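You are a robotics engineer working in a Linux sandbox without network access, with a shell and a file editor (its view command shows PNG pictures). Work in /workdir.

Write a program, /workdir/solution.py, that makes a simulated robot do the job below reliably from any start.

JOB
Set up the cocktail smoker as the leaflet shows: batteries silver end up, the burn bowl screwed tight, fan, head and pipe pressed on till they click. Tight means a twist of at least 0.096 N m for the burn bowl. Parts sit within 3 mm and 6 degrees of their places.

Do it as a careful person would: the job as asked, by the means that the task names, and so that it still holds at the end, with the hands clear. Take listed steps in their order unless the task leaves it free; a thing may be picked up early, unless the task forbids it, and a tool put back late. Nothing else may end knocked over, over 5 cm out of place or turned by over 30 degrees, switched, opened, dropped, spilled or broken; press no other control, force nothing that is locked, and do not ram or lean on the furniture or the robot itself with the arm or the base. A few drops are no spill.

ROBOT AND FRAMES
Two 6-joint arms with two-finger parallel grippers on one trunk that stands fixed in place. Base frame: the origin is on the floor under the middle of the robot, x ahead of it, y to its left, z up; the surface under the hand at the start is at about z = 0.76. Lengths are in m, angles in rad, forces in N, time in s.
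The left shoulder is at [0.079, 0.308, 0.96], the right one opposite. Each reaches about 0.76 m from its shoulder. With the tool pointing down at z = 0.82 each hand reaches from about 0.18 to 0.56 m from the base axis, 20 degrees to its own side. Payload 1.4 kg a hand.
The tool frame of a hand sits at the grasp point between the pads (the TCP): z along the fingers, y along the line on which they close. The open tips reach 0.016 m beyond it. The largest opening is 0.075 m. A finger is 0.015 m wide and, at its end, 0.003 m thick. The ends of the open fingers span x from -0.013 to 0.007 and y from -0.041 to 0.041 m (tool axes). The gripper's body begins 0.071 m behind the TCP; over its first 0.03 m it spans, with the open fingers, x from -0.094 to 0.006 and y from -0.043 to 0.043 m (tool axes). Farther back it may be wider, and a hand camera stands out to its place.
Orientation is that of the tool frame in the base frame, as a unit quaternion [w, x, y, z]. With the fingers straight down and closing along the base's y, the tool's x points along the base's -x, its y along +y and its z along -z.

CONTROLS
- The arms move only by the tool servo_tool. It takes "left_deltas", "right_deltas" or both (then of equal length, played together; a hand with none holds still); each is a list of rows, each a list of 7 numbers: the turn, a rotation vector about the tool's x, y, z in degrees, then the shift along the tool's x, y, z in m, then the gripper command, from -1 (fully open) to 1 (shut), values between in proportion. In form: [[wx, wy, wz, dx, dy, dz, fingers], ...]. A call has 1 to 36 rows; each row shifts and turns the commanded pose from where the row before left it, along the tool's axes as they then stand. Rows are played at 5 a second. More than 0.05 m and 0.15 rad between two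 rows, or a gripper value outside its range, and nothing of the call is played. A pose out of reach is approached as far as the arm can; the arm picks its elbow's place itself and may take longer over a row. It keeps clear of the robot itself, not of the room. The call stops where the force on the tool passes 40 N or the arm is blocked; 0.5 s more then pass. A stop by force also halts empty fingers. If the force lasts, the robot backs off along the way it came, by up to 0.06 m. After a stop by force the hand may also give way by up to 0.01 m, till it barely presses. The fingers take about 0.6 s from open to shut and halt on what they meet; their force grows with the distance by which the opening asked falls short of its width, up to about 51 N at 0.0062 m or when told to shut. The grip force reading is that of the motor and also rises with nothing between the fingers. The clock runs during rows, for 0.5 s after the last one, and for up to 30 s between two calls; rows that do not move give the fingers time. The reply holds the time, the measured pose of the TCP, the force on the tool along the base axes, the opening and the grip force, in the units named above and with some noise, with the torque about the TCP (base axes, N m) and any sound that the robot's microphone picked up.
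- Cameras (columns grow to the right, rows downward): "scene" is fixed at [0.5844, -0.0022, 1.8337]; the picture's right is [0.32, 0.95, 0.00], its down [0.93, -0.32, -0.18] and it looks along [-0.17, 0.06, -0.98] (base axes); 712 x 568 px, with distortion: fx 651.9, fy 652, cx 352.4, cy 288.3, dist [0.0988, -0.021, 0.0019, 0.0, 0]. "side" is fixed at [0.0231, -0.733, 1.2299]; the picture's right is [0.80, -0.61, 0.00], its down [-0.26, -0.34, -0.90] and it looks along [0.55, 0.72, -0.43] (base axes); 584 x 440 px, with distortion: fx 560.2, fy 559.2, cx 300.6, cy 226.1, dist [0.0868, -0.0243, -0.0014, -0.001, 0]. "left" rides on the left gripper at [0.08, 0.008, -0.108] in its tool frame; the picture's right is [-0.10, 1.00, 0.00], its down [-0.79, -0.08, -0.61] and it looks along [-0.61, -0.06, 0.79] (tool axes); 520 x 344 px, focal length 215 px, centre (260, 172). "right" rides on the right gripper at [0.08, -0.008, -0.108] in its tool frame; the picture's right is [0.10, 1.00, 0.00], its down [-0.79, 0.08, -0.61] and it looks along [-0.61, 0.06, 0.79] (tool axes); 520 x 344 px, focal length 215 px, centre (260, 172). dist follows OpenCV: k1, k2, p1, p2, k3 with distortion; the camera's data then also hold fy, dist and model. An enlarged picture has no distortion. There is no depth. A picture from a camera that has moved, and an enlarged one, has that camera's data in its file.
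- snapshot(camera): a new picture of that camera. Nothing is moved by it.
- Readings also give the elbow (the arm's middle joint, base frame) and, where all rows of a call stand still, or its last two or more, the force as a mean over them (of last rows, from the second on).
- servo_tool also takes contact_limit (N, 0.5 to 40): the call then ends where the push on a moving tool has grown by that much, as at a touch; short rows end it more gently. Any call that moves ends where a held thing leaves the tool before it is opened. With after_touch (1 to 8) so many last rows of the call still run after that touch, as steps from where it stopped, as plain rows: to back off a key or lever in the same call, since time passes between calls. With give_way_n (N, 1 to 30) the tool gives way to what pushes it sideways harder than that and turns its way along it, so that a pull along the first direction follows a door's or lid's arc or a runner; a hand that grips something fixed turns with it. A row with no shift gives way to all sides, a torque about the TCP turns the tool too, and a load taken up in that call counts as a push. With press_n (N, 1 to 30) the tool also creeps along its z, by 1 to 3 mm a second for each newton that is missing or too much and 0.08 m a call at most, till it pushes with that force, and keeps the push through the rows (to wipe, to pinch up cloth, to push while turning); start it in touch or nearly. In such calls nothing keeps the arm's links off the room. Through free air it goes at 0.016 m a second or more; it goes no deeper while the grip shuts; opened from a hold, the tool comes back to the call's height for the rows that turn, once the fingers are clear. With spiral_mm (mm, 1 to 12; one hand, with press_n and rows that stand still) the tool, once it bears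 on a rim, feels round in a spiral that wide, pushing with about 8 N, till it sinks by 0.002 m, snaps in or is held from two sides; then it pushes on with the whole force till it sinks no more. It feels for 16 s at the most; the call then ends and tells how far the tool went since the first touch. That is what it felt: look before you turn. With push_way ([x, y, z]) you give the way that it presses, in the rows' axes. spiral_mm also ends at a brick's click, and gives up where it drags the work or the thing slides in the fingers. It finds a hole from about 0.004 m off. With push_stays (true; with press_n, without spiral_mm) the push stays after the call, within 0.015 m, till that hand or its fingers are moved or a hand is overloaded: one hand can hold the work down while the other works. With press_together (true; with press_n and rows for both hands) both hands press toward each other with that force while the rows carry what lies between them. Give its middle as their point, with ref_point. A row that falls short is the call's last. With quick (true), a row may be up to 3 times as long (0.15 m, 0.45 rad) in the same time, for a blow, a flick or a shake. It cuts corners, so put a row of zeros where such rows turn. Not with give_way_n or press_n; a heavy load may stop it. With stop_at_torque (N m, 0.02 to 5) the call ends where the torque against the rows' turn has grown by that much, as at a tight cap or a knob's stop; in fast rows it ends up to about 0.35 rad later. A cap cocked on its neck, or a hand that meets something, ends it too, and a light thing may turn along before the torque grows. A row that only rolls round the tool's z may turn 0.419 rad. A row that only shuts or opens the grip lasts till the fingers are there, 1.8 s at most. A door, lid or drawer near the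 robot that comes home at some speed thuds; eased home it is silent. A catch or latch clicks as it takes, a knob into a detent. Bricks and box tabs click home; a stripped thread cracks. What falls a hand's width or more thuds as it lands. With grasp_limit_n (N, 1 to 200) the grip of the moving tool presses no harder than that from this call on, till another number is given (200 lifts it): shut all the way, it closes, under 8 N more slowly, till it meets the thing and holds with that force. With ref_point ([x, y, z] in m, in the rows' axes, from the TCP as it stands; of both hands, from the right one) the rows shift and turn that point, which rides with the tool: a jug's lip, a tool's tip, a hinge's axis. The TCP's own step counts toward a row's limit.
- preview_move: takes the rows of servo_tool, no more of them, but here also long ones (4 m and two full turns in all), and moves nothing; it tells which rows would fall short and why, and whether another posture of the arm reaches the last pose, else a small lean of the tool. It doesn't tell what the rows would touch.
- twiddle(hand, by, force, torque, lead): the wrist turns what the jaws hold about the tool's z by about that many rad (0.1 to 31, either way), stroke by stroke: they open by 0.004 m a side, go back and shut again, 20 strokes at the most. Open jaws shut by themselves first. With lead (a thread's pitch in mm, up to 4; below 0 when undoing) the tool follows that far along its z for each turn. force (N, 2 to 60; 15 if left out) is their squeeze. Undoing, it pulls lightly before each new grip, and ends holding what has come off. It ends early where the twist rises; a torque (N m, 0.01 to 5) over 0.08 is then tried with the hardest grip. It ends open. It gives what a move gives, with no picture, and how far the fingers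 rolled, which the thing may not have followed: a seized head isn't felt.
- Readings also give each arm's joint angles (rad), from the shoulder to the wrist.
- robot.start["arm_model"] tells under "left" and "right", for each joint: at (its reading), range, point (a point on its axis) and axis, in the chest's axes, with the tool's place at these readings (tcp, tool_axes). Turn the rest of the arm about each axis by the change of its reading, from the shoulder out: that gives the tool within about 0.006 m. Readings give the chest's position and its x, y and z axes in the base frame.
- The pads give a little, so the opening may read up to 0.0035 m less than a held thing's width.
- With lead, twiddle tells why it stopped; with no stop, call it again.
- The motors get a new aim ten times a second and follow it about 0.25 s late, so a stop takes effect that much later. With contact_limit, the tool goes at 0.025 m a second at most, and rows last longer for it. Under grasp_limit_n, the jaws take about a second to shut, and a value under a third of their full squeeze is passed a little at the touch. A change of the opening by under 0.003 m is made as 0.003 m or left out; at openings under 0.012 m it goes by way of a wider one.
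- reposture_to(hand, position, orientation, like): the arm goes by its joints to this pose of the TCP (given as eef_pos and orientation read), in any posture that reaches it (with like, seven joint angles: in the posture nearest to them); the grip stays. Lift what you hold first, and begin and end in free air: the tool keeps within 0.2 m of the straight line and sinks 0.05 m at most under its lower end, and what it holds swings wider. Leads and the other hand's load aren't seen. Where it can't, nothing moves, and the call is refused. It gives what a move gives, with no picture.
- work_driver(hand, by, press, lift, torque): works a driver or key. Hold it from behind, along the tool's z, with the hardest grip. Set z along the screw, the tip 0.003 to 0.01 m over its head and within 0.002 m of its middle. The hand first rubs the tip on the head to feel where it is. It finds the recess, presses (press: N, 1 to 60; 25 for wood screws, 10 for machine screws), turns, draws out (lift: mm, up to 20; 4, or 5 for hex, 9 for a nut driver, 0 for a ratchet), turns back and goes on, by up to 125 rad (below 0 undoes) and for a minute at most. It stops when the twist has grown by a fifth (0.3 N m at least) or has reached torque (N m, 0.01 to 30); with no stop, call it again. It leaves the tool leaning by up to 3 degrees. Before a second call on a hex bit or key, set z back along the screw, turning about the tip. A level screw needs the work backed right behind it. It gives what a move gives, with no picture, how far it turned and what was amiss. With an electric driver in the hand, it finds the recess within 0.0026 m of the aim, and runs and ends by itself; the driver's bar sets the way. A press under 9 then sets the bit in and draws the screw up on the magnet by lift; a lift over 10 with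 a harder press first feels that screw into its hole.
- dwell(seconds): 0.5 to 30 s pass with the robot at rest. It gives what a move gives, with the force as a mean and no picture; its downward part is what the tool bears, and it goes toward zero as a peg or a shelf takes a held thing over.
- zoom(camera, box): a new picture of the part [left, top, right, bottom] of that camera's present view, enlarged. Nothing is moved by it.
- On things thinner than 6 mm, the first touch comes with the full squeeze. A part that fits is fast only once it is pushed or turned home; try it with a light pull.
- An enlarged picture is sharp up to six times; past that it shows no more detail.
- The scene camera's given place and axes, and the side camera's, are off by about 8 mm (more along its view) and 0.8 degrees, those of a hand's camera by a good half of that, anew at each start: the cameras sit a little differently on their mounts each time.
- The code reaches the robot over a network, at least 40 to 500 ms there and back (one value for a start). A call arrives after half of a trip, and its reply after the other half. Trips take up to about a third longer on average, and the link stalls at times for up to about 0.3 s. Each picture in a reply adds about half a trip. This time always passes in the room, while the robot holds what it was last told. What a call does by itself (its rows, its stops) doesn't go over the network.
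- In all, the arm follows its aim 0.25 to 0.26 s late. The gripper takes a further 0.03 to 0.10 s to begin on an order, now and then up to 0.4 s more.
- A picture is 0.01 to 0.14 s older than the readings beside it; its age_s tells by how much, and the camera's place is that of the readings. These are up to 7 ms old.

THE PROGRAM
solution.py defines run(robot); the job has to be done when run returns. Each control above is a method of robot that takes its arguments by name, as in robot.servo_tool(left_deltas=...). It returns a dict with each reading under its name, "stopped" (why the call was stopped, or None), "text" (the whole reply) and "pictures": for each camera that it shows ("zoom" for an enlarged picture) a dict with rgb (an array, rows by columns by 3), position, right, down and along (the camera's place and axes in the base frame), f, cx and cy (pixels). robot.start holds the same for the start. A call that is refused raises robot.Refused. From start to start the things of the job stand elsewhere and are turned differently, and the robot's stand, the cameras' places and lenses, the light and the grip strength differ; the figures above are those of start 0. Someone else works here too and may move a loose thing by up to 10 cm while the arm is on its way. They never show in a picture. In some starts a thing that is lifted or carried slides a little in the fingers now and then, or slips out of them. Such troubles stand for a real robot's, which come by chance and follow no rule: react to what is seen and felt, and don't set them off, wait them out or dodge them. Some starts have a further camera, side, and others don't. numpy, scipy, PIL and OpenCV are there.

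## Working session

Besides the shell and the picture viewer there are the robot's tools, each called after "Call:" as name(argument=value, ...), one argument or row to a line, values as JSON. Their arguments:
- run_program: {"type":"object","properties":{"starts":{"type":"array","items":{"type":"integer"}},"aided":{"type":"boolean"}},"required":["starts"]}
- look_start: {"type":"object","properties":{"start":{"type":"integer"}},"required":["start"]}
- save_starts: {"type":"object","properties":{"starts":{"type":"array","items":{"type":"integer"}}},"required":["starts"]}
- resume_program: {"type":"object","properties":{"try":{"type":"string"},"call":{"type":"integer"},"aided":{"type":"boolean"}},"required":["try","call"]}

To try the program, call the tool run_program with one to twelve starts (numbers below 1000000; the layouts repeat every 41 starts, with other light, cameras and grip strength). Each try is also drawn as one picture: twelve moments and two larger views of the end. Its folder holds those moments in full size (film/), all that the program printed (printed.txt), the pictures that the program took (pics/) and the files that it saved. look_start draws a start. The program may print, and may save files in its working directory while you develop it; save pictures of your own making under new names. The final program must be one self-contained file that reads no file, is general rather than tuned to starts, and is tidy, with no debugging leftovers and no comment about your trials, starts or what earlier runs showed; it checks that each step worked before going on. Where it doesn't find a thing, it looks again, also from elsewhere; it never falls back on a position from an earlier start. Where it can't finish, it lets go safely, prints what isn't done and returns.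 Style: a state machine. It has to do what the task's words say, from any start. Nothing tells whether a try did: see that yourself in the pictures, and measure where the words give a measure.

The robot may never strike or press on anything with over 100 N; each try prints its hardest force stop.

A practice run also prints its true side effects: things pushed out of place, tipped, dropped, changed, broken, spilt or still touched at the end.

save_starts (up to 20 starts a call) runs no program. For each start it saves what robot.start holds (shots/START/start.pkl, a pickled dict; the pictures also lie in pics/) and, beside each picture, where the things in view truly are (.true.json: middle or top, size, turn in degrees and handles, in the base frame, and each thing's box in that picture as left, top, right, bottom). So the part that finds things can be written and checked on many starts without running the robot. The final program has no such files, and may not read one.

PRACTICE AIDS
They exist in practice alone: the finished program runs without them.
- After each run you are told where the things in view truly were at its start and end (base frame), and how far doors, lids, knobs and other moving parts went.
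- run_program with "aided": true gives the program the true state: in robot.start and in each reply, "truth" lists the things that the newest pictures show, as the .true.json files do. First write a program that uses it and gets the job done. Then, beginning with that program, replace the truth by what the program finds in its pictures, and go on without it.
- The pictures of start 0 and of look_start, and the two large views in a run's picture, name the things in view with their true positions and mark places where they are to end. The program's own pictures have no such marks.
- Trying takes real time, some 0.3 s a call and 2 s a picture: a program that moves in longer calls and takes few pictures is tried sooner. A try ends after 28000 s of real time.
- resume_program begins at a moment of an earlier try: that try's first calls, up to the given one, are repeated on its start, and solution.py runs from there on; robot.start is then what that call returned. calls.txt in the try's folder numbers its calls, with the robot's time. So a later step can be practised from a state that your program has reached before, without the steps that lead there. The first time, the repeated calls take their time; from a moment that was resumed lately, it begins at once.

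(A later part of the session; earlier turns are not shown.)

```bash
cd /workdir && cat src/job.py
```

```text
# ---------------------------------------------------------------- the job

TWIST = 0.16    # N m at which the bowl counts as tight, with room over the 0.096 that is asked for
HARDEST = 34    # N, short of the force that stops the arm


class State(Enum):
    CHOOSE = auto()
    FIND = auto()
    CALIBRATE = auto()
    APPROACH = auto()
    GRASP = auto()
    HAND_OVER = auto()
    CARRY = auto()
    ALIGN = auto()
    INSERT = auto()
    PRESS = auto()
    THREAD = auto()
    SCREW = auto()
    TIGHTEN = auto()
    RECENTRE = auto()
    RELEASE = auto()
    CHECK = auto()
    POKE = auto()
    LOST = auto()
    BACK_OFF = auto()
    SWAP = auto()
    PUT_DOWN = auto()
    GIVE_UP = auto()
    FINISH = auto()
    DONE = auto()


PATIENCE = {State.CHOOSE: 40, State.SCREW: 40, State.FIND: 8}    # visits to a state for one part


class Job:
    """The state machine. Each state is the method of its name, which returns the next state."""

    def __init__(self, robot):
        self.link = Link(robot)
        self.arms = self.link.arms
        self.room = Room(self.arms)
        self.sight = Sight(self.link, self.room)
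        self.places = self.room.places
        self.todo, self.untouched, self.silent = list(PARTS), set(PARTS), []
        self.arm, self.plan, self.arc, self.twists, self.calibrated = self.arms["right"], Plan(), (0, 0), 0, False
        self.visits, self.failed, self.misses, self.doubts, self.last_held = Counter(), [], [], {}, {}

    def run(self, state=State.CHOOSE):
        while state is not State.DONE:
            self.visits[state] += 1
            if self.visits[state] > PATIENCE.get(state, 12):
                state = State.GIVE_UP
            elif self.arm.load and self.arm.width < self.part.width / 2 and state is not State.FINISH:
                state = State.LOST
            try:
                state = getattr(self, state.name.lower())()
            except Slipped:
                state = State.LOST
            except (Blocked, self.link.robot.Refused):
                state = State.BACK_OFF

    # ------------------------------------------------------------ what is known of the part in hand

    @property
    def name(self):
        return self.todo[0]

    @property
    def part(self):
        return PARTS[self.name]

    @property
    def shape(self):
        return SHAPES[self.name]

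    @property
    def other(self):
        return next(arm for arm in self.arms.values() if arm is not self.arm)

    @property
    def goal(self):
        return self.places[self.part.base] @ shift(*self.part.seat)

    @property
    def held(self):
        return self.arm.tool @ self.arm.hold

    @property
    def height(self):
        """How far the held part is over its seat, in millimetres."""
        return (self.held[2, 3] - self.goal[2, 3]) / MM

    @property
    def clicked(self):
        return self.link.heard.rfind("snap") > self.link.heard.rfind("pop")

    @property
    def missing(self):
        return [name for name in SEARCHES if name in self.todo and name not in (*self.places, self.arm.load)]

    def layouts(self, name):
        """The ways in which a thing may stand or lie, each with the poses of all that goes with it."""
        if name not in self.untouched:
            return [{name: rest} for rest in (UPRIGHT, *TUMBLED.get(name, ()))]
        for holder, seats in HOLDERS.items():
            if name in seats:
                return [{holder: UPRIGHT, **{rider: at for rider, at in seats.items() if rider in self.untouched}}]
        return [{name: UPRIGHT}]

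    def relocate(self, change):
        """Corrects the place of the part, and of all that goes with it."""
        self.places.update({name: change @ self.places[name] for name in self.layouts(self.name)[0]})

    def set_board(self, B):
        """Takes the board, with all that is on it, to stand at B."""
        self.places["board"] = on_ground(B, TABLE)
        self.places.setdefault("leaflet", self.places["board"])
        for name, part in PARTS.items():
            if name not in self.todo and part.base in self.places:
                self.places[name] = self.places[part.base] @ shift(*part.seat) @ shift(0, 0, -part.fall)

    def follow_board(self):
        """Takes the board's place from the working hand's camera, else from the other. Tells whether either sees it."""
        for arm in (self.arm, self.other):
            if self.sight.board_for(arm) is not None:
                self.set_board(self.sight.board_for(arm))
                return True
        return False

    def tool_for(self, P):
        """Tool pose that puts the held part at P; a round part may be turned in any way."""
        if not self.part.keyed:
            R = self.plan.put[:3, :3] @ self.arm.hold[:3, :3]
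            P = pose(R if self.name == "ice" else rot(np.cross(R[:, 2], P[:3, 2])) @ R, P[:3, 3])
        return P @ inv(self.arm.hold)

    def rise(self, T, P):
        """How far the tool at T has to draw back for its tips to pass over the part at P."""
        return apply(P, self.shape.points)[:, 2].max() - apply(T, TIP)[2] + 0.012

    def pivoted(self, *degrees):
        """The held part's pose, and its poses had it turned between the pads by each of these angles either way."""
        tool, axes = self.arm.tool, [self.arm.tool[:3, 1]] + [self.held[:3, 0]] * (self.name == "pipe")
        return [self.held] + [turned(self.held, rot(axis * way * angle), apply(tool, PAD))
                              for angle, way, axis in product(np.radians(degrees), (1, -1), axes)]

    def showing(self, T, P):
        """How much of the part at P the working hand's camera would see from the tool pose T."""
        view = self.sight.prospect(self.arm, T, (hand_shape(round(self.arm.opening)), T))
        return view.share(self.shape, P) if self.arm.slack(ik(self.arm.hand, T)) > 0.05 else 0

    def sighted(self, arm, name, guesses, reach, slack):
        """Where this hand's camera has a thing, or None. Less is asked of the fit after each setback."""
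        view, rests = self.sight.look(arm, apply(guesses[0], SHAPES[name].points), reach), name in self.places
        glossy = name == "pipe" and rests and not upright(guesses[0])
        fit = self.sight.locate([view.matte() if glossy else view], name, guesses, reach, slack, rests)
        setbacks = min(self.visits[State.LOST] + self.visits[State.PUT_DOWN], 3)
        return fit.pose if fit.support > 0.63 - 0.06 * setbacks else None

    def turn_round(self, slack):
        """Tells whether the part, or its holder if it has one, is seen to face another way, and puts its place right."""
        name = next(iter(self.layouts(self.name)[0]))
        P = self.places[name]
        guesses = [turned(P, rz(k * np.pi / 2), apply(P, SHAPES[name].middle)) for k in range(4)]
        seen = self.sighted(self.arm, name, guesses, 0.02, slack)
        if seen is None or gap(seen, P)[1] < np.pi / 4:
            return False
        self.relocate(min(guesses, key=lambda T: gap(seen, T)[1]) @ inv(P))
        return True

    def measure(self, *searches):
        """Where both hands' cameras have the part with respect to the board, or None.

        Each search is a list of guesses and a reach; they are made in turn until one fits well.
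        """
        P, least = None, 0.47
        for guesses, reach in searches:
            fit = self.sight.locate(self.sight.views_of(self.name, guesses[0], reach), self.name, guesses, reach, 2)
            if fit.support > least:
                P, least = fit.pose, fit.support + 0.06
            if fit.support > 0.57:
                break
        return P

    def offset(self):
        """Where the held part's foot is, in millimetres from its seat."""
        P = self.measure(([self.held], 0.004))
        return (inv(self.goal) @ (self.held if P is None else P))[:3, 3] / MM

    # ------------------------------------------------------------ moves that several states make

    def close_on(self, arm, T, P, deeper=0.0):
        """Brings the open fingers to the tool pose T and shuts them on the part at P. Tells whether they hold it.

        They go on by deeper, unless they meet the table first.
        """
        for _ in range(2):
            arm.glide(backed(T, 0.004), 0.3)
            arm.adrift |= not arm.settle(backed(T, 0.004), PAD, 1.5 * MM)
            arm.glide(backed(T, -deeper), 0.1)
            if gap(arm.tool, T)[0] < 0.0045 + deeper:
                break
        else:
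            return False
        arm.hold = inv(arm.tool) @ P
        arm.grip(0, self.part.squeeze)
        if -4 < arm.width - self.part.width < 2:
            return True
        arm.grip(self.part.width + 14)
        return False

    def let_go(self, P, *wider):
        """Sets the fingers wider than the part by these millimetres in turn, and draws them up. The part stays at P."""
        arm, self.places[self.name], self.last_held[self.name] = self.arm, P, P
        arm.unload()
        for by in wider:
            arm.grip(self.part.width + by, 200 if by > 0 else self.part.squeeze)
        arm.glide(backed(arm.tool, self.rise(arm.tool, P)), 0.25)

    def bear_down(self, T, point, most):
        """Presses ever harder with a point of the tool until the part is home, as it is with the tool at T."""
        arm, force, start = self.arm, 0, self.arm.aimed
        give = arm.give(arm.joints, self.goal[:3, :3] @ [self.part.slant, 0, -1], point)
        while force < most and arm.play(start + np.outer(np.minimum(force + np.array([1, 2, 3, 4, 4, 4]), most), give)):
            force = min(force + 4, most)
            x, y, z = (arm.tool - T)[:3, 3] / MM
            home = self.clicked and "pop" not in self.link.heard if self.part.clicks else force > 4 and z < -0.1 * force
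            if home or np.hypot(x, y) > 12:
                break
        arm.play(start + np.outer(np.linspace(0.8 * force, 0, int(force) // 4 + 2), give))
        arm.glide(moved(arm.tool, 0.002 * UP), 0.1)

    def round_bowl(self, start, end, height=0.0):
        """Joint angles that swing the hand round the bowl's axis from one angle to another."""
        T, angles = self.tool_for(self.goal @ shift(0, 0, height)), np.linspace(start, end, int(abs(end - start) / 0.08) + 2)
        return [ik(self.arm.hand, turned(T, rz(angle), self.goal[:3, 3])) for angle in angles]

    def free_arc(self):
        """The angles between which the open hand can swing round the bowl."""
        arm, gauge = self.arm, self.room.gauge(self.arm, self.part.width + 14)

        def free(angle):
            q = self.round_bowl(angle, angle)[0]
            return arm.slack(q) > 0.12 and gauge(fk(arm.hand, q)) > 0.003

        return [[0.2 * way, *takewhile(free, way * np.arange(0.3, 0.95, 0.1))][-1] for way in (1, -1)]

    def regrip(self, angle, squeeze):
        """Opens the fingers, swings them round the bowl and shuts them again. Tells whether they hold it."""
        arm = self.arm
        arm.grip(self.part.width + 14)
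        path = self.round_bowl(yaw_of(arm.tool @ inv(self.tool_for(self.goal))), angle)
        start, end = fk(arm.hand, path[0]), fk(arm.hand, path[-1])
        if np.linalg.norm((arm.tool - start)[:2, 3]) > 0.012:
            return False
        arm.follow([arm.joints, *path], 1.3)
        if gap(arm.tool, end)[0] > 0.003:
            arm.settle(end, PAD, 1.5 * MM)
        arm.grip(0, squeeze)
        return abs(arm.width - self.part.width) < 2.5

    def stroke(self, start, end, pace, twist):
        """Turns the gripped bowl from one angle toward another. Tells whether it has met the twist on the way."""
        self.arm.follow(self.round_bowl(start, end), pace, stop_at_torque=twist)
        return "torque" in (self.link.readings["stopped"] or "") and abs(self.arm.width - self.part.width) < 2.5

    # ------------------------------------------------------------ states

    def choose(self):
        if not self.todo:
            return State.FINISH
        if "board" not in self.places or self.calibrated and self.name in self.missing:
            return State.FIND
        if not self.calibrated:
            return State.CALIBRATE
        if not self.arm.load:
            return State.APPROACH
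        if self.plan.taker is self.other:
            return State.HAND_OVER
        if self.plan.put is None:
            return State.SWAP if self.plan.taker else State.PUT_DOWN
        return State.CARRY

    def find(self):
        """Looks for all that is missing or doubtful, from one place after another, asking less of each later view."""
        shunned = [p for p, q in combinations(self.misses, 2) if np.linalg.norm(p - q) < 0.02]
        for count, view in enumerate(self.sight.overviews(self.arm)):
            if "board" not in self.places and self.sight.register(view):
                self.set_board(self.places["board"])
            for name in SEARCHES:
                if name in (*self.missing, *self.doubts):
                    self.doubts[name] = self.sight.survey(view, self.layouts(name), self.doubts.get(name, 0),
                                                          shunned=shunned, last=self.last_held.get(name))
            self.doubts = {name: margin for name, margin in self.doubts.items() if 0 < margin < 0.25 - 0.04 * count}
            if "board" in self.places and not (self.calibrated and (self.missing or self.doubts)):
                return State.CHOOSE
        hopeless = ("board" not in self.places or self.name in self.missing) and not self.misses
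        self.misses = []
        return State.GIVE_UP if hopeless else State.CHOOSE

    def calibrate(self):
        """Calibrates the arms and the scene camera on the board; all else is then looked for anew."""
        self.doubts.clear()
        for arm in self.arms.values():
            if not self.sight.calibrate(arm):
                self.places.clear()
                return State.FIND
            self.room.park(arm)
        for name in set(self.places) - {"board", "leaflet"}:
            del self.places[name]
        self.sight.calibrate_scene()
        self.calibrated = True
        return State.FIND

    def approach(self):
        """Plans the grips, and finds the part exactly on the way down to it."""
        self.plan = Planner(self.room, self.name, self.goal, self.failed).best()
        P, pick, untouched = self.places[self.name], self.plan.pick, self.name in self.untouched
        if self.plan.cost == np.inf:
            return State.LOST
        self.arm = arm = self.plan.arm
        if gap(self.other.tool, pick)[0] < 0.25:
            self.room.park(self.other)
        arm.opening, lies, slack = min(self.part.width + 18, OPEN), abs(P[2, 2]) < 0.7, 0.7 if untouched else 4
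        starts = [backed(pick, self.rise(pick, P) + up) for up in (0.025, 0.055, 0.085, 0.115)]
        self.room.travel(arm, max(starts, key=lambda T: min(self.showing(T, P), 0.6)))
        if (lies or untouched and self.part.keyed) and self.turn_round(slack):
            return State.APPROACH
< truncated lines 333-335 >
...nd reach > 0.01 and self.visits[State.LOST]:
                seen = self.sighted(arm, self.name, [P], 2 * reach, slack)
            if seen is None or untouched and abs(apply(seen, self.shape.middle)[2] - middle[2]) > 0.013:
                self.failed.append(pick)
                return State.LOST
            yaw, slide = yaw_of(seen @ inv(P)), apply(seen, self.shape.middle) - middle
            change = moved(turned(UPRIGHT, rz(yaw * (lies or self.part.keyed)), middle), slide)
            self.relocate(change)
            self.places[self.name] = P = moved(turned(P, rz(yaw), middle), slide)
            pick = change @ pick
            if reach > 0.01:
                arm.glide(backed(pick, self.rise(pick, P)), 0.5)
            if self.showing(arm.tool, P) < 0.45:
                break
        self.plan = self.plan._replace(pick=pick)
        return State.GRASP

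    def grasp(self):
        arm, P = self.arm, self.places[self.name]
        self.untouched.discard(self.name)
        if not self.close_on(arm, self.plan.pick, P, 0 if upright(P) else 0.004):
            self.failed.append(self.plan.pick)
            arm.glide(backed(arm.tool, self.rise(arm.tool, P)), 0.3)
            return State.APPROACH
        arm.load, arm.bare = self.name, arm.sag
        del self.places[self.name]
        T = moved(arm.tool, 0.03 * UP)
        arm.glide(T, 0.25)
        arm.weigh(T)
        return State.CHOOSE

    def hand_over(self):
        """Holds the part out, and has the other hand find it and take it."""
        giver, taker, G, again = self.arm, self.plan.taker, self.plan.grip, self.visits[State.HAND_OVER] % 2 == 0
        self.room.park(taker)
        self.room.travel(giver, self.plan.meeting @ inv(giver.hold))
        taker.opening, guesses = self.part.width + 14, self.pivoted(*(7, 16, 28, 40)[:4 if again else 2])
        for reach, back, margin in ((0.035, 45, 0.055) if again else (0.02, 60, 0.04), (0.006, 30, 0.015)):
            self.room.travel(taker, guesses[0] @ G @ shift(0, 0, -back), margin)
            guesses = [self.sighted(taker, self.name, guesses, reach, 3)]
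            if guesses[0] is None:
                return State.PUT_DOWN if again else State.HAND_OVER
            P = guesses[0]
            giver.hold = inv(giver.tool) @ P
            if taker.slack(ik(taker.hand, P @ G)) < 0.03:
                return State.SWAP
        if not self.close_on(taker, P @ G, P):
            taker.glide(taker.tool @ shift(0, 0, -40), 0.3)
            return State.HAND_OVER if self.visits[State.HAND_OVER] % 4 else State.PUT_DOWN
        giver.unload()
        self.arm, taker.load, taker.bare = taker, self.name, taker.sag
        giver.grip(self.part.width + 14)
        giver.glide(giver.tool @ shift(0, 0, -50), 0.3)
        return State.CHOOSE

    def carry(self):
        """Puts the free hand where its camera sees the part's place from the side, and brings the part over it."""
        watcher, part = self.other, self.part
        tools = [self.tool_for(self.goal @ shift(0, 0, height)) for height in (part.sink + part.over, part.sink / 2)]
        T = self.sight.post(watcher, self.arm, tools, 0.15 if self.visits[State.CARRY] == 1 else -1)
        if T is None:
            self.room.park(watcher)
        elif gap(watcher.tool, T)[0] > 0.001 or watcher.opening < OPEN:
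            watcher.opening = OPEN
            self.room.travel(watcher, T)
        self.room.travel(self.arm, tools[0])
        self.sight.boards.clear()
        return State.ALIGN

    def align(self):
        """Measures the held part against the board, and corrects until it hangs just over its entry.

        If it has met the entry's edge more than once, it is tried a little to one side after another.
        """
        arm, was = self.arm, self.places["board"]
        if not self.follow_board():
            del self.places["board"]
            return State.FIND
        if gap(was, self.places["board"])[0] > 0.02:
            return State.CARRY
        tries = self.visits[State.INSERT]
        entry = self.goal @ shift(*rz(2.4 * tries) @ [self.part.seek * np.sqrt(max(tries - 1, 0)), 0, self.part.sink + 7])
        for turn in range(5):
            P = self.measure(*[([self.held], 0.005), (self.pivoted(7), 0.01), (self.pivoted(16, 28), 0.02)][turn == 0:])
            if P is None:
                return State.CARRY if self.visits[State.CARRY] % 2 else State.PUT_DOWN
            arm.hold = inv(arm.tool) @ P
            T = self.tool_for(entry)
            if arm.slack(ik(arm.hand, T)) < 0.05:
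                return State.SWAP if self.name == "pipe" else State.PUT_DOWN
            near = np.linalg.norm((P - entry)[:2, 3]) < (0.25 + 0.14 * self.part.play + 0.2 * turn) * MM
            if turn and near and gap(arm.tool, T)[1] < 0.01 * self.part.play:
                break
            if gap(arm.tool, T)[0] > 0.005:
                arm.glide(T, 0.3)
            if not arm.settle(T, arm.hold[:3, 3], 0.8 * MM):
                arm.glide(moved(T, 0.012 * UP), 0.3)
        return State.INSERT

    def insert(self):
        """Lowers the part until it bears lightly, and lifts it again if it has met the entry's edge."""
        arm, part = self.arm, self.part
        arm.lower((self.height - max(part.sink - 6.5, 0)) * MM, 0.012, 0 if part.fall else 2)
        self.sight.boards.clear()
        if self.name == "bowl":
            return State.THREAD
        deep = part.sink > 10
        if part.sink and self.height > max(part.sink - (5 if deep else 2.5), 3):
            x, y, z = self.offset()
            if z > part.sink - 3 if deep else z > part.sink - 2 and np.hypot(x, y) > 0.4 * self.visits[State.INSERT]:
                arm.glide(moved(arm.tool, 0.012 * UP), 0.2)
                return State.ALIGN if self.visits[State.INSERT] % 3 else State.CARRY
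        if part.sink > 6.5:
            arm.glide(self.tool_for(self.goal), 0.12)
        return State.PRESS if part.push else State.RELEASE

    def press(self):
        """Presses the held part home. The pipe, which fingertips would slide off, is set anew if it hasn't clicked."""
        self.bear_down(self.tool_for(self.goal), PAD, self.part.push)
        if self.name == "pipe" and not self.clicked and self.visits[State.PRESS] < 3:
            self.arm.glide(self.tool_for(self.goal @ shift(0, 0, self.part.sink + 12)), 0.12)
            return State.ALIGN
        return State.RELEASE

    def thread(self):
        """Turns the bowl, bearing down lightly, so that its thread catches. From then on it is gripped lower down."""
        arm, end = self.arm, self.free_arc()[1]
        arm.follow([arm.joints, *self.round_bowl(-0.1, end, 5)], 0.6, force=2)
        if self.offset()[2] > 6.5:
            arm.follow(self.round_bowl(end, 0, 8), 0.8)
            arm.glide(moved(arm.tool, 0.012 * UP), 0.2)
            return State.ALIGN
        arm.bare, arm.hold = arm.sag, inv(side_grip(apply(self.goal, 7 * MM * UP), self.plan.put[:3, :3])) @ self.goal
        arm.unload()
        self.arc = self.free_arc()
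        self.places[self.name] = self.goal
        return State.SCREW

    def screw(self):
        """One long stroke, with a grip so light that it slips before the thread can strip."""
        if not self.regrip(self.arc[0], 18):
            return State.RECENTRE
        return State.TIGHTEN if self.stroke(*self.arc, 1.1, 0.1) else State.SCREW

    def tighten(self):
        """One short, firmer stroke. The bowl is tight once three in a row have met the twist."""
        angle = min(self.arc[0], 0.3)
        if not self.regrip(angle, 26):
            return State.RECENTRE
        self.twists = self.twists + 1 if self.stroke(angle, angle - 0.5, 0.8, TWIST) else 0
        return (State.SCREW, State.TIGHTEN, State.TIGHTEN, State.RELEASE)[self.twists]

    def recentre(self):
        """Lifts the open fingers off the bowl and sets them round it anew."""
        arm, self.twists = self.arm, self.twists % 3
        arm.grip(self.part.width + 18)
        arm.glide(moved(arm.tool, 0.03 * UP), 0.3)
        arm.glide(moved(self.tool_for(self.goal), 0.035 * UP), 0.6)
        self.sight.boards.clear()
        self.follow_board()
        arm.glide(self.tool_for(self.goal), 0.3)
        return State.TIGHTEN if self.twists else State.SCREW

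    def release(self):
        """Lets go. Inside the glass the fingers close again once the ice is down, or their backs would lift the glass."""
        self.let_go(self.goal, *((3, -10) if self.name == "ice" else [8]))
        return State.CHECK

    def check(self):
        """Measures the part in its place. If it stands proud it is pressed again; if it is askew it is set anew.

        If the ice lies too high, the glass is checked once more.
        """
        part = self.part
        self.arm.grip(OPEN)
        self.sight.boards.clear()
        seat = self.goal @ shift(0, 0, -part.fall)
        P = self.measure(([seat], 0.008))
        if P is None:
            leans = 0 * UP, *circle(0.14, 6)[0], *circle(0.3, 6)[0]
            perches = [seat @ shift(0, 0, part.sink) @ pose(rot(lean)) for lean in leans]
            P = seat if self.clicked else self.measure((perches, 0.02))
        if P is None:
            return State.LOST
        x, y, z = (inv(seat) @ P)[:3, 3] / MM
        askew = np.hypot(x, y) > part.play + 1 or P[2, 2] < np.cos(0.09) and self.name != "ice"
        if self.name == "bowl":
            if z > part.play:
                return State.RECENTRE
        elif not self.clicked and (askew or z > (part.sink + 0.5 if part.crown else part.play)):
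            self.places[self.name] = P
            return State.APPROACH
        elif part.crown and (z > part.play or part.clicks and not self.clicked and self.visits[State.POKE] < 3):
            return State.POKE
        if part.clicks and not self.clicked:
            self.silent.append(self.name)
        if self.name == "head":
            self.sight.landmark = HEADED_BOARD
        self.places[self.todo.pop(0)] = seat
        self.visits, self.failed, self.misses, self.link.heard = Counter(), [], [], ""
        if part.fall and z > 1.5:
            self.todo.insert(0, part.base)
            return State.CHECK
        return State.CHOOSE

    def poke(self):
        """Presses the part home with the tips of the shut fingers."""
        arm, part = self.arm, self.part
        self.follow_board()
        self.places[self.name] = self.goal
        crown = apply(self.goal, np.array(part.crown) * MM)
        tilts = np.radians(np.arange(10, 56, 5))
        tools = np.array([pose(tool_axes(bearing(arm.hand, crown), tilt), crown) @ pose(p=-TIP) for tilt in tilts])
        T = tools[(strain(arm, tools, 0.02) + 5 * tilts).argmin()]
        arm.opening = 0.0
        self.room.travel(arm, moved(T, 0.03 * UP), 0.01)
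        arm.glide(moved(T, 0.01 * UP), 0.3)
        arm.settle(moved(T, 0.01 * UP), TIP, MM)
        arm.lower(0.008, 0.012, 2)
        self.bear_down(T, TIP, HARDEST if part.push > 10 else 10)
        arm.glide(moved(arm.tool, 0.03 * UP), 0.3)
        return State.CHECK

    def lost(self):
        """The part isn't where it was thought to be, or has left the fingers. At times it is sought off its holder."""
        arm = self.arm
        if arm.load:
            print(f"The {self.name} has left the fingers.")
            self.last_held[self.name] = self.held
            arm.unload()
            arm.glide(moved(arm.tool, 0.03 * UP), 0.5)
        if self.name in self.places:
            self.misses.append(apply(self.places[self.name], self.shape.middle))
        self.untouched.discard(self.name)
        if not self.visits[State.GRASP] and self.visits[State.LOST] % 3 != 2:
            self.untouched.add(self.name)
        for name in self.layouts(self.name)[0]:
            self.places.pop(name, None)
        return State.FIND

    def back_off(self):
        """An arm was stopped on its way, so the things on the table are looked for anew, and other grips are tried."""
        for arm in self.arms.values():
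            arm.glide(moved(arm.tool, 0.03 * UP + 0.03 * unit(shoulder(arm.hand) - arm.tool[:3, 3])), 0.4)
        if self.arm.load and self.visits[State.BACK_OFF] % 2 == 0:
            return State.PUT_DOWN
        if self.plan.arm:
            self.failed.append(self.plan.pick)
        for name in self.untouched & set(self.todo):
            for member in self.layouts(name)[0]:
                self.places.pop(member, None)
        return State.FIND

    def swap(self):
        """The part sits so in the fingers that this hand can't put it in place, so the other hand is to take it."""
        self.plan = Planner(self.room, self.name, self.goal, []).swapped(self.arm, self.other)
        return State.CHOOSE

    def put_down(self):
        """Sets the held part on a free spot of the table, from where it can be gripped afresh."""
        self.room.park(self.other)
        arm, bodies, width = self.arm, self.room.bodies(self.arm).values(), round(self.part.width + 10)
        rests = [UPRIGHT] * (self.name != "pipe") + TUMBLED.get(self.name, [])
        radius = np.linalg.norm(self.shape.box[1, :2])
        spots, rim = corners(np.arange(0.36 + radius, 0.6, 0.03), np.arange(-0.36, 0.37, 0.04), [TABLE]), circle(radius, 12)[0]
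        rooms = [min(self.room.clearance(np.vstack([rim, rim / 2]) + spot + 0.008 * UP, bodies), 0.045)
                 - 0.05 * np.linalg.norm(spot - arm.tool[:3, 3]) for spot in spots]
        spots = spots[np.argsort(rooms)[::-max(self.visits[State.PUT_DOWN], 1)][:8]]
        places = np.array([pose(rz(yaw), spot) @ rest for spot, yaw, rest in product(spots, HEADINGS, rests)])
        drops = np.maximum(0.006 - headroom(hand_skin(width), places @ inv(arm.hold)), 0)
        tools = moved(places @ inv(arm.hold), drops[:, None] * UP)
        costs = strain(arm, tools, 0.03, self.room.gauge(arm, width)) + 300 * drops - 5 * places[:, 2, 2]
        best = costs.argmin()
        if costs[best] == np.inf:
            raise Blocked
        self.room.travel(arm, moved(tools[best], 0.02 * UP))
        arm.lower(arm.tool[2, 3] - tools[best, 2, 3], 0.02, 2)
        self.let_go(places[best], 10)
        arm.glide(arm.tool @ shift(0, 0, -40), 0.25)
        return State.CHOOSE

    def give_up(self):
        if self.arm.load:
            with suppress(Slipped, Blocked, self.link.robot.Refused):
                self.put_down()
        return State.FINISH

    def finish(self):
        for arm in (self.arm, self.other):
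            with suppress(Slipped, Blocked, self.link.robot.Refused):
                if not arm.load and arm.opening == 0:
                    arm.grip(arm.width + 10)
                    arm.glide(backed(arm.tool, 0.03), 0.3)
                self.room.park(arm)
        undone = [f"{name} (in place, but no click was heard)" for name in self.silent] + self.todo
        print("Not done: " + ", ".join(undone) if undone else "The smoker is set up.")
        return State.DONE


def run(robot):
    Job(robot).run()
```

```bash
cd /workdir && sed -n 328,340p src/job.py; cat src/head.py src/plan.py src/room.py
```

```text
        arm.opening, lies, slack = min(self.part.width + 18, OPEN), abs(P[2, 2]) < 0.7, 0.7 if untouched else 4
        starts = [backed(pick, self.rise(pick, P) + up) for up in (0.025, 0.055, 0.085, 0.115)]
        self.room.travel(arm, max(starts, key=lambda T: min(self.showing(T, P), 0.6)))
        if (lies or untouched and self.part.keyed) and self.turn_round(slack):
            return State.APPROACH
        for reach in (0.02, 0.005):
            middle, seen = apply(P, self.shape.middle), self.sighted(arm, self.name, [P], reach, slack)
            if seen is None and reach > 0.01 and self.visits[State.LOST]:
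                seen = self.sighted(arm, self.name, [P], 2 * reach, slack)
            if seen is None or untouched and abs(apply(seen, self.shape.middle)[2] - middle[2]) > 0.013:
                self.failed.append(pick)
                return State.LOST
            yaw, slide = yaw_of(seen @ inv(P)), apply(seen, self.shape.middle) - middle
"""Sets up the cocktail smoker in the order of its leaflet.

Things are found by fitting edge models to the pictures. The board serves as the target on which both
arms and their cameras are calibrated, and every part is lined up by two cameras before it goes in.
"""
import re
from collections import Counter, namedtuple
from contextlib import suppress
from copy import copy
from dataclasses import dataclass
from enum import Enum, auto
from functools import cached_property, lru_cache
from itertools import combinations, permutations, product, takewhile

import cv2
import numpy as np
from scipy import ndimage
from scipy.optimize import least_squares
from scipy.spatial import ConvexHull
from scipy.spatial.transform import Rotation

MM = 0.001
TABLE = 0.76
UP = np.array([0.0, 0.0, 1.0])
SIDE = {"left": 1.0, "right": -1.0}


# ---------------------------------------------------------------- grips

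@dataclass(frozen=True)
class Part:
    """How a part is held and where it goes; lengths in millimetres, forces in newtons."""
    base: str           # what it goes on
    seat: tuple         # where its foot is let go, in the axes of the base
    sink: float         # how far it goes down once it has met the base
    width: float        # between the pads
    tips: float         # height of the fingertips over its foot
    push: float = 0     # the most that it is pressed with while it is held
    slant: float = 0    # how much of that push goes along its x as well, so that it doesn't tip
    crown: tuple = ()   # where the fingertips can press on it
    clicks: bool = False
    keyed: bool = False
    axis: float = 0     # where it is gripped along its x
    spare: float = 0    # how far from its foot it is picked up if it has tumbled
    squeeze: float = 35
    over: float = 22    # how high over the entry it is carried in
    fall: float = 0     # how far it sinks once it is let go
    play: float = 2.5   # how far aside it may end
    seek: float = 0.5   # how far aside it is tried if it keeps meeting the entry's edge


PARTS = {
    "first battery": Part("board", (CELL_X, CELL_Y, 43.7), 32.7, 14.2, 36, 28, crown=(0, 0, 50), spare=14),
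    "second battery": Part("board", (CELL_X, -CELL_Y, 43.7), 32.7, 14.2, 36, 28, crown=(0, 0, 50), spare=14),
    "fan": Part("board", (MOTOR_X, 0, 82), 9.5, 32, 2, 28, crown=(0, 0, 13.8), clicks=True, spare=6, squeeze=45),
    "head": Part("board", (UNIT_X, 0, UNIT_TOP), 6, 18, 31.5, 24, crown=(-2, 0, LID), clicks=True, keyed=True,
                 axis=SOCKET_X, squeeze=60),
    "bowl": Part("head", (STUD_X, 0, LID), 8.8, 26.9, 12, spare=17),
    "pellet": Part("bowl", (0, 0, 12), 14, 15.1, 18, 4, crown=(0, 0, 29.7), spare=9, squeeze=20),
    "glass": Part("board", (RING_X, 0, DECK), 6.5, 57, 42, spare=42, squeeze=20),
    "ice": Part("glass", (0, 0, 48.5), 0, 40, 11, squeeze=15, over=28, fall=39, play=8),
    "dome": Part("board", (RING_X, 0, DECK), 6.5, 24, 113.5, squeeze=45, over=75),
    "pipe": Part("head", (SOCKET_X - LEG_X, 0, LID + 0.5), 17.5, 9.9, 0, 32, 0.37, (41, 0, BAR_Z + TUBE), clicks=True,
                 keyed=True, squeeze=60, seek=1.4),
}
Plan = namedtuple("Plan", "cost arm pick put taker meeting grip", defaults=(np.inf, *[None] * 6))
HEADINGS = np.radians(np.arange(0, 360, 10))


def side_grip(point, R):
    """Tool pose with the axes R and a pad on each side of the upright through a point, the fingertips reaching down to it."""
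    return pose(R, point - R[2] @ [8.5, 0, 8] * MM * UP - R @ PAD)


def bar_grip(along, lean, heading, tilt):
    """Tool pose, in the pipe's axes, across its bar: tilted along it and leaning about it.

    The pads have to keep off the bends, or their squeeze rolls the pipe into line with the fingers.
    """
    return pose(rx(lean) @ tool_axes(heading, tilt), np.array([along, 0, BAR_Z]) * MM) @ shift(8, 0, -5)


def fitting_grips(name):
    """Rows of grips, in the part's axes, that can put it in place, and what each row costs.

    The grips of one row differ only by a turn of a round part about its axis.
    """
    part = PARTS[name]
    if name == "pipe":
        specs = corners((-27, 0, 27), np.radians(np.arange(-100, 101, 10)), (0, np.pi), np.radians(np.arange(-30, 46, 15)))
        along, lean, _, tilt = specs.T
        costs = 4 * np.abs(lean) + 10 * np.maximum(np.abs(lean) - 1.1, 0) + 6 * np.abs(tilt) + (27 - along) / 6
        return np.array([[bar_grip(*spec)] for spec in specs]), costs
    tilts, point = np.radians(np.arange(0, 66, 5)), np.array([part.axis, 0, part.tips]) * MM
    grips = np.array([[side_grip(point, tool_axes(heading, tilt)) for heading in HEADINGS] for tilt in tilts])
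    return (grips.reshape(-1, 1, 4, 4), np.repeat(5 * tilts, len(HEADINGS))) if part.keyed else (grips, 5 * tilts)


def rescue_grips(name, P):
    """Grips, in the part's axes, that take it up from the tumbled pose P, and what each costs."""
    spots, specs = [((0, 0, PARTS[name].spare), P[:3, 2])], []
    if name == "pipe":
        spots = [((x, 0, BAR_Z), P[:3, 0]) for x in (-27, 0, 27)] + [((x, 0, 46), P[:3, 2]) for x in (LEG_X, -LEG_X)]
    for spot, axis in spots:
        point = apply(P, np.array(spot) * MM)
        point[2] = max(point[2] - 0.009, apply(P, SHAPES[name].points)[:, 2].min() + MM)
        headings = HEADINGS if abs(axis[2]) > 0.7 else np.arctan2(axis[1], axis[0]) + np.array([0, np.pi])
        specs += product([point], headings, np.radians(np.arange(-20, 51, 5)))
    grips = np.array([side_grip(point, tool_axes(heading, tilt)) for point, heading, tilt in specs])
    return inv(P) @ grips, np.array([3 * abs(tilt) for _, _, tilt in specs])


def backed(T, by):
    """The tool pose drawn back upward, the pads staying in their planes."""
    return moved(T, by * unit(UP - T[2, 1] * T[:3, 1]))


def strain(arm, tools, lift=0.0, gauge=None):
    """How ill each of the tool poses suits the arm, given that it has to come down to them from lift above."""
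    q = ik(arm.hand, tools)
    slack, above = arm.slack(q), arm.slack(ik(arm.hand, moved(tools, lift * UP)))
    cost = 12 * np.maximum(0.5 - slack, 0) + 12 * np.maximum(0.3 - above, 0)
    cost += 0.3 * q[..., 5] ** 2 + 2 * (q[..., 4] - np.pi / 2) ** 2
    cost[np.minimum(slack, above) < 0.08] = np.inf
    if gauge:
        room = np.array([min(gauge(backed(T, by)) for by in (0, 0.015)) for T in tools[cost < np.inf]])
        cramped = np.maximum(0.008 - room, 0) / 0.003 + (room < 0.001) * (15 - room / MM)
        cost[cost < np.inf] += np.where(room > -0.01, cramped, np.inf)
    return cost


class Planner:
    """Chooses the arms and the grips that take a part from where it is to its goal."""

    def __init__(self, room, name, goal, failed):
        self.room, self.name, self.part, self.failed = room, name, PARTS[name], failed
        self.place, (self.grips, self.costs) = room.bodies()[name][1], fitting_grips(name)
        self.puts = {}
        for arm in room.arms.values():
            gauge = room.gauge(arm, self.part.width + 5, [*SIDE, name, *["glass"] * (name == "ice")])
            costs = strain(arm, goal @ self.grips, (self.part.sink + self.part.over) * MM, gauge)
            if name == "pipe":
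                rolled = [turned(goal, rot(goal[:3, 0] * a), apply(goal, BAR_Z * MM * UP)) for a in (-0.12, 0.12)]
                costs = (costs + np.minimum(np.max([strain(arm, P @ self.grips, 0.02) for P in rolled], 0), 20)) / 2
                costs[self.grips[..., 0, 3] < 0.014] = np.inf
            self.puts[arm] = self.costs + costs.min(1), goal @ self.grips[range(len(costs)), costs.argmin(1)]

    def picking(self, arm, grips):
        """What it costs to pick the part up by each grip; those like one that has failed cost more."""
        tools = self.place @ grips
        costs = strain(arm, tools, 0.05, self.room.gauge(arm, min(self.part.width + 14, OPEN), SIDE))
        for T in self.failed:
            costs += 3 * (np.abs((tools - T) * [1, 1, 1, 10]).max((-2, -1)) < 0.3)
        return costs

    def direct(self, arm):
        picks, (puts, tools) = self.picking(arm, self.grips), self.puts[arm]
        row = (picks.min(1) + puts).argmin()
        return Plan(picks[row].min() + puts[row], arm, self.place @ self.grips[row, picks[row].argmin()], tools[row])

    def lifts(self, arm):
        """The grips by which this arm might pick the part up without having to put it in place, and their costs."""
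        grips, costs = (self.grips[:, 0], self.costs / 8) if upright(self.place) else rescue_grips(self.name, self.place)
        return grips, costs + self.picking(arm, grips)

    def shifted(self, arm):
        """The part is only picked up, to be put down where it can be gripped better."""
        grips, costs = self.lifts(arm)
        return Plan(costs.min() + 40, arm, self.place @ grips[costs.argmin()])

    def apart(self, *grips):
        """How far two hands are from each other while they hold the part by these grips; their bodies need twice the room."""
        width = round(self.part.width + 14)
        points = hand_skin(width)
        return min(self.room.clearance(apply(one, some), [(hand_shape(width), other)]) / times
                   for one, other in permutations(grips) for some, times in ((points, 1), (points[points[:, 2] < -0.06], 2)))

    def relayed(self, giver, taker, puts, tools):
        """One hand picks the part up and passes it to the other, which turns it farther than one wrist can."""
        firsts, picks = ([inv(giver.hold)], np.zeros(1)) if giver.load else self.lifts(giver)
        chosen = [k for k in picks.argsort()[:60] if picks[k] < picks.min() + 15]
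        rows = [(row, G) for row in puts.argsort() if puts[row] < puts.min() + 20 for G in self.grips[row, ::3]][:60]
        if not chosen or not rows:
            return Plan()
        turns = corners(*map(np.radians, (range(0, 360, 15), range(0, 121, 30), range(0, 360, 30))), (-0.06, 0, 0.06))
        middle = pose(p=-SHAPES[self.name].middle)
        meetings = np.array([pose(rz(a) @ ry(b) @ rz(c), [0.33, y, 0.96]) @ middle for a, b, c, y in turns])
        gives = np.array([picks[k] + strain(giver, meetings @ firsts[k]) + turns[:, 1] for k in chosen])
        takes = np.array([puts[row] + np.maximum(*[strain(taker, meetings @ G @ shift(0, 0, z), 0.02) for z in (0, -60)])
                          for row, G in rows])
        totals = np.array([(give + takes).min(1) for give in gives])
        best = Plan()
        for a, b in zip(*np.unravel_index(totals.argsort(None), totals.shape)):
            if totals[a, b] >= best.cost:
                break
            first, (row, second) = firsts[chosen[a]], rows[b]
            room = self.apart(first, second)
            cost = totals[a, b] + max(0.02 - room, 0) / 0.003
            if room > 0.004 and cost < best.cost:
                best = Plan(cost, giver, self.place @ first, tools[row], taker, meetings[(gives[a] + takes[b]).argmin()], second)
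        return best

    def swapped(self, giver, taker):
        """The free hand takes the part from the other: to put it in place, or else to hand it back in a better grip."""
        held, wanted = inv(giver.hold), self.grips[self.puts[giver][0].argmin(), 0]
        free = [self.apart(G, held) > 0.01 and self.apart(G, wanted) > 0.01 for G in self.grips[:, 0]]
        choices = self.puts[taker], (np.where(free, 15 + self.costs / 8, np.inf), [None] * len(free))
        return min((self.relayed(giver, taker, *choice) for choice in choices), key=lambda plan: plan.cost)

    def best(self):
        arms = self.room.arms.values()
        plans = [self.direct(arm) for arm in arms] if upright(self.place) or self.name == "glass" else []
        if not upright(self.place) or self.name == "pipe":
            plans += [self.relayed(giver, taker, *self.puts[taker]) for giver, taker in permutations(arms)]
            plans += [self.shifted(arm) for arm in arms]
        return min(plans, key=lambda plan: plan.cost)


# ---------------------------------------------------------------- keeping clear

FAR = 0.06
DETOURS = ((0, 0, 0), (0.04, 0, 0), (0.08, 0, 0), (0.08, 0.05, 0), (0.02, 0, 0.08), (0.12, 0.03, 0),
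           (0.02, 0.14, 0), (0.12, 0.09, 0), (0.08, 0.03, 0.1), (0.17, 0.07, 0),
           (0.22, 0.12, 0))    # up, toward the shoulder, to the arm's own side


def skin(block, step):
    """Points over the faces of a block that is given by its eight corners."""
    block = block.reshape(2, 2, 2, 3)
    sizes = [np.linalg.norm(np.diff(block, axis=k), axis=-1).max() for k in range(3)]
    grid = np.array(list(product(*[np.linspace(0, 1, int(size / step) + 2) for size in sizes])))
    grid = grid[((grid == 0) | (grid == 1)).any(1)]
    return np.einsum("ni,nj,nk,ijkd->nd", *np.stack([1 - grid, grid], -1).transpose(1, 0, 2), block)


@lru_cache(None)
def hand_skin(width):
    return np.vstack([skin(block, np.clip(4 - block[:, 2].max() / 6, 4, 14)) for block in hand_blocks(width)]) * MM


def headroom(points, tools):
    """How far the points of a hand are from coming too near the table, at a tool pose or at each of several."""
    return (tools[..., 2, :3] @ points.T + tools[..., 2, 3:] - TABLE + np.clip(points[:, 2], -0.01, 0.012)).min(-1)


class Room:
    """Where the things stand, and ways for the hands among them."""

    def __init__(self, arms):
        self.arms, self.places = arms, {}

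    def standing(self):
        return {name: (SHAPES[name], T) for name, T in {"fixtures": UPRIGHT, **self.places}.items()}

    def bodies(self, but=None):
        """Shapes and poses of the standing things, and of the hands and their loads save for the arm but."""
        found = self.standing()
        for arm in self.arms.values():
            if arm is not but:
                found[arm.hand] = hand_shape(round(max(arm.width, 0))), arm.tool
                if arm.load:
                    found[arm.load] = SHAPES[arm.load], arm.tool @ arm.hold
        return found

    def ground(self, point):
        """Height of what lies under a point: one of the wooden plates, or the table."""
        for name, top in (("board", DECK), ("rack", RACK_TOP), ("stand", RACK_TOP)):
            if name in self.places and (np.abs(apply(inv(self.places[name]), point)[:2]) < SHAPES[name].box[1, :2]).all():
                return TABLE + top * MM
        return TABLE

    @staticmethod
    def clearance(points, bodies):
        least = FAR
        for shape, T in bodies:
            least = shape.distance(apply(inv(T), points), least)
        return least

    def gauge(self, arm, width, ignore=()):
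        """A function that tells how near this hand, at a tool pose, comes to anything; its tips may touch the table."""
        bodies, points = [body for name, body in self.bodies(arm).items() if name not in ignore], hand_skin(round(width))
        return lambda T: min(self.clearance(apply(T, points), bodies), headroom(points, T))

    def route(self, arm, goal, margin):
        """Joint angles from here to goal: the shortest way, or with a load the lowest, that keeps the margin.

        If none does, it is the clearest.
        """
        points = hand_skin(round(max(arm.width, 0) if arm.load else arm.opening))
        if arm.load:
            points = np.vstack([points, apply(arm.hold, SHAPES[arm.load].points)])
        bodies = list(self.bodies(arm).values())

        def room_at(T):
            return min(self.clearance(apply(T, points), bodies), apply(T, points)[:, 2].min() - TABLE)

        def waypoint(q, lift, back, aside):
            T = fk(arm.hand, q)
            inward = (shoulder(arm.hand) - T[:3, 3]) * [1, 1, 0]
            inward = unit(inward) * np.clip(T[0, 3] - 0.33 if arm.load else np.linalg.norm(inward) - 0.24, 0, back)
            T = moved(T, inward + [0, aside * SIDE[arm.hand], max(min(end[2, 3] for end in ends) + lift - T[2, 3], 0)])
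            return np.clip(ik(arm.hand, T), np.minimum(Q_MIN + arm.offsets + [0.1, 0.1, 0.5, 0.1, 0.1, 0.1], q),
                           np.maximum(Q_MAX + arm.offsets - 0.08, q))

        def way(detour, ramp):
            stops = [arm.joints, waypoint(arm.joints + ramp * (goal - arm.joints), *detour), waypoint(goal, *detour), goal]
            path = np.vstack([np.linspace(a, b, int(np.abs(b - a).max() / 0.04) + 2) for a, b in zip(stops, stops[1:])])
            return path, [fk(arm.hand, q) for q in path]

        ends = [fk(arm.hand, q) for q in (arm.joints, goal)]
        tight = [(T, min(room_at(T) - 0.002, 0.8 * room_at(T))) for T in ends]
        ways, spares = [way(*spec) for spec in product(DETOURS, (0.7, 0.35, 0) if arm.load else [0])], []
        if arm.load:
            ways.sort(key=lambda way: sum(gap(A, B)[0] * (B[2, 3] - TABLE) for A, B in zip(way[1], way[1][1:])))
        for path, tools in ways:
            spares.append(min(room_at(T) - min(margin, *(room + 0.2 * gap(T, end)[0] for end, room in tight)) for T in tools))
            if spares[-1] >= 0:
                return path
        return ways[np.argmax(spares - np.linspace(0, 0.008, len(ways)))][0]

    def travel(self, arm, T, margin=0.03):
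        if not arm.follow(self.route(arm, ik(arm.hand, T), margin), 0.8 if arm.load else 1.2):
            raise Blocked
        arm.anchor()

    def hover(self, arm, x, y, z, tilt):
        """Takes the hand to a place in the air on its own side, facing away from its shoulder."""
        spot = np.array([x, y * SIDE[arm.hand], z])
        T = pose(tool_axes(bearing(arm.hand, spot), tilt), spot)
        if gap(arm.tool, T)[0] > 0.02:
            self.travel(arm, T, 0.04)

    def park(self, arm):
        self.hover(arm, 0.2, 0.44, 1.08, 0.55)
```

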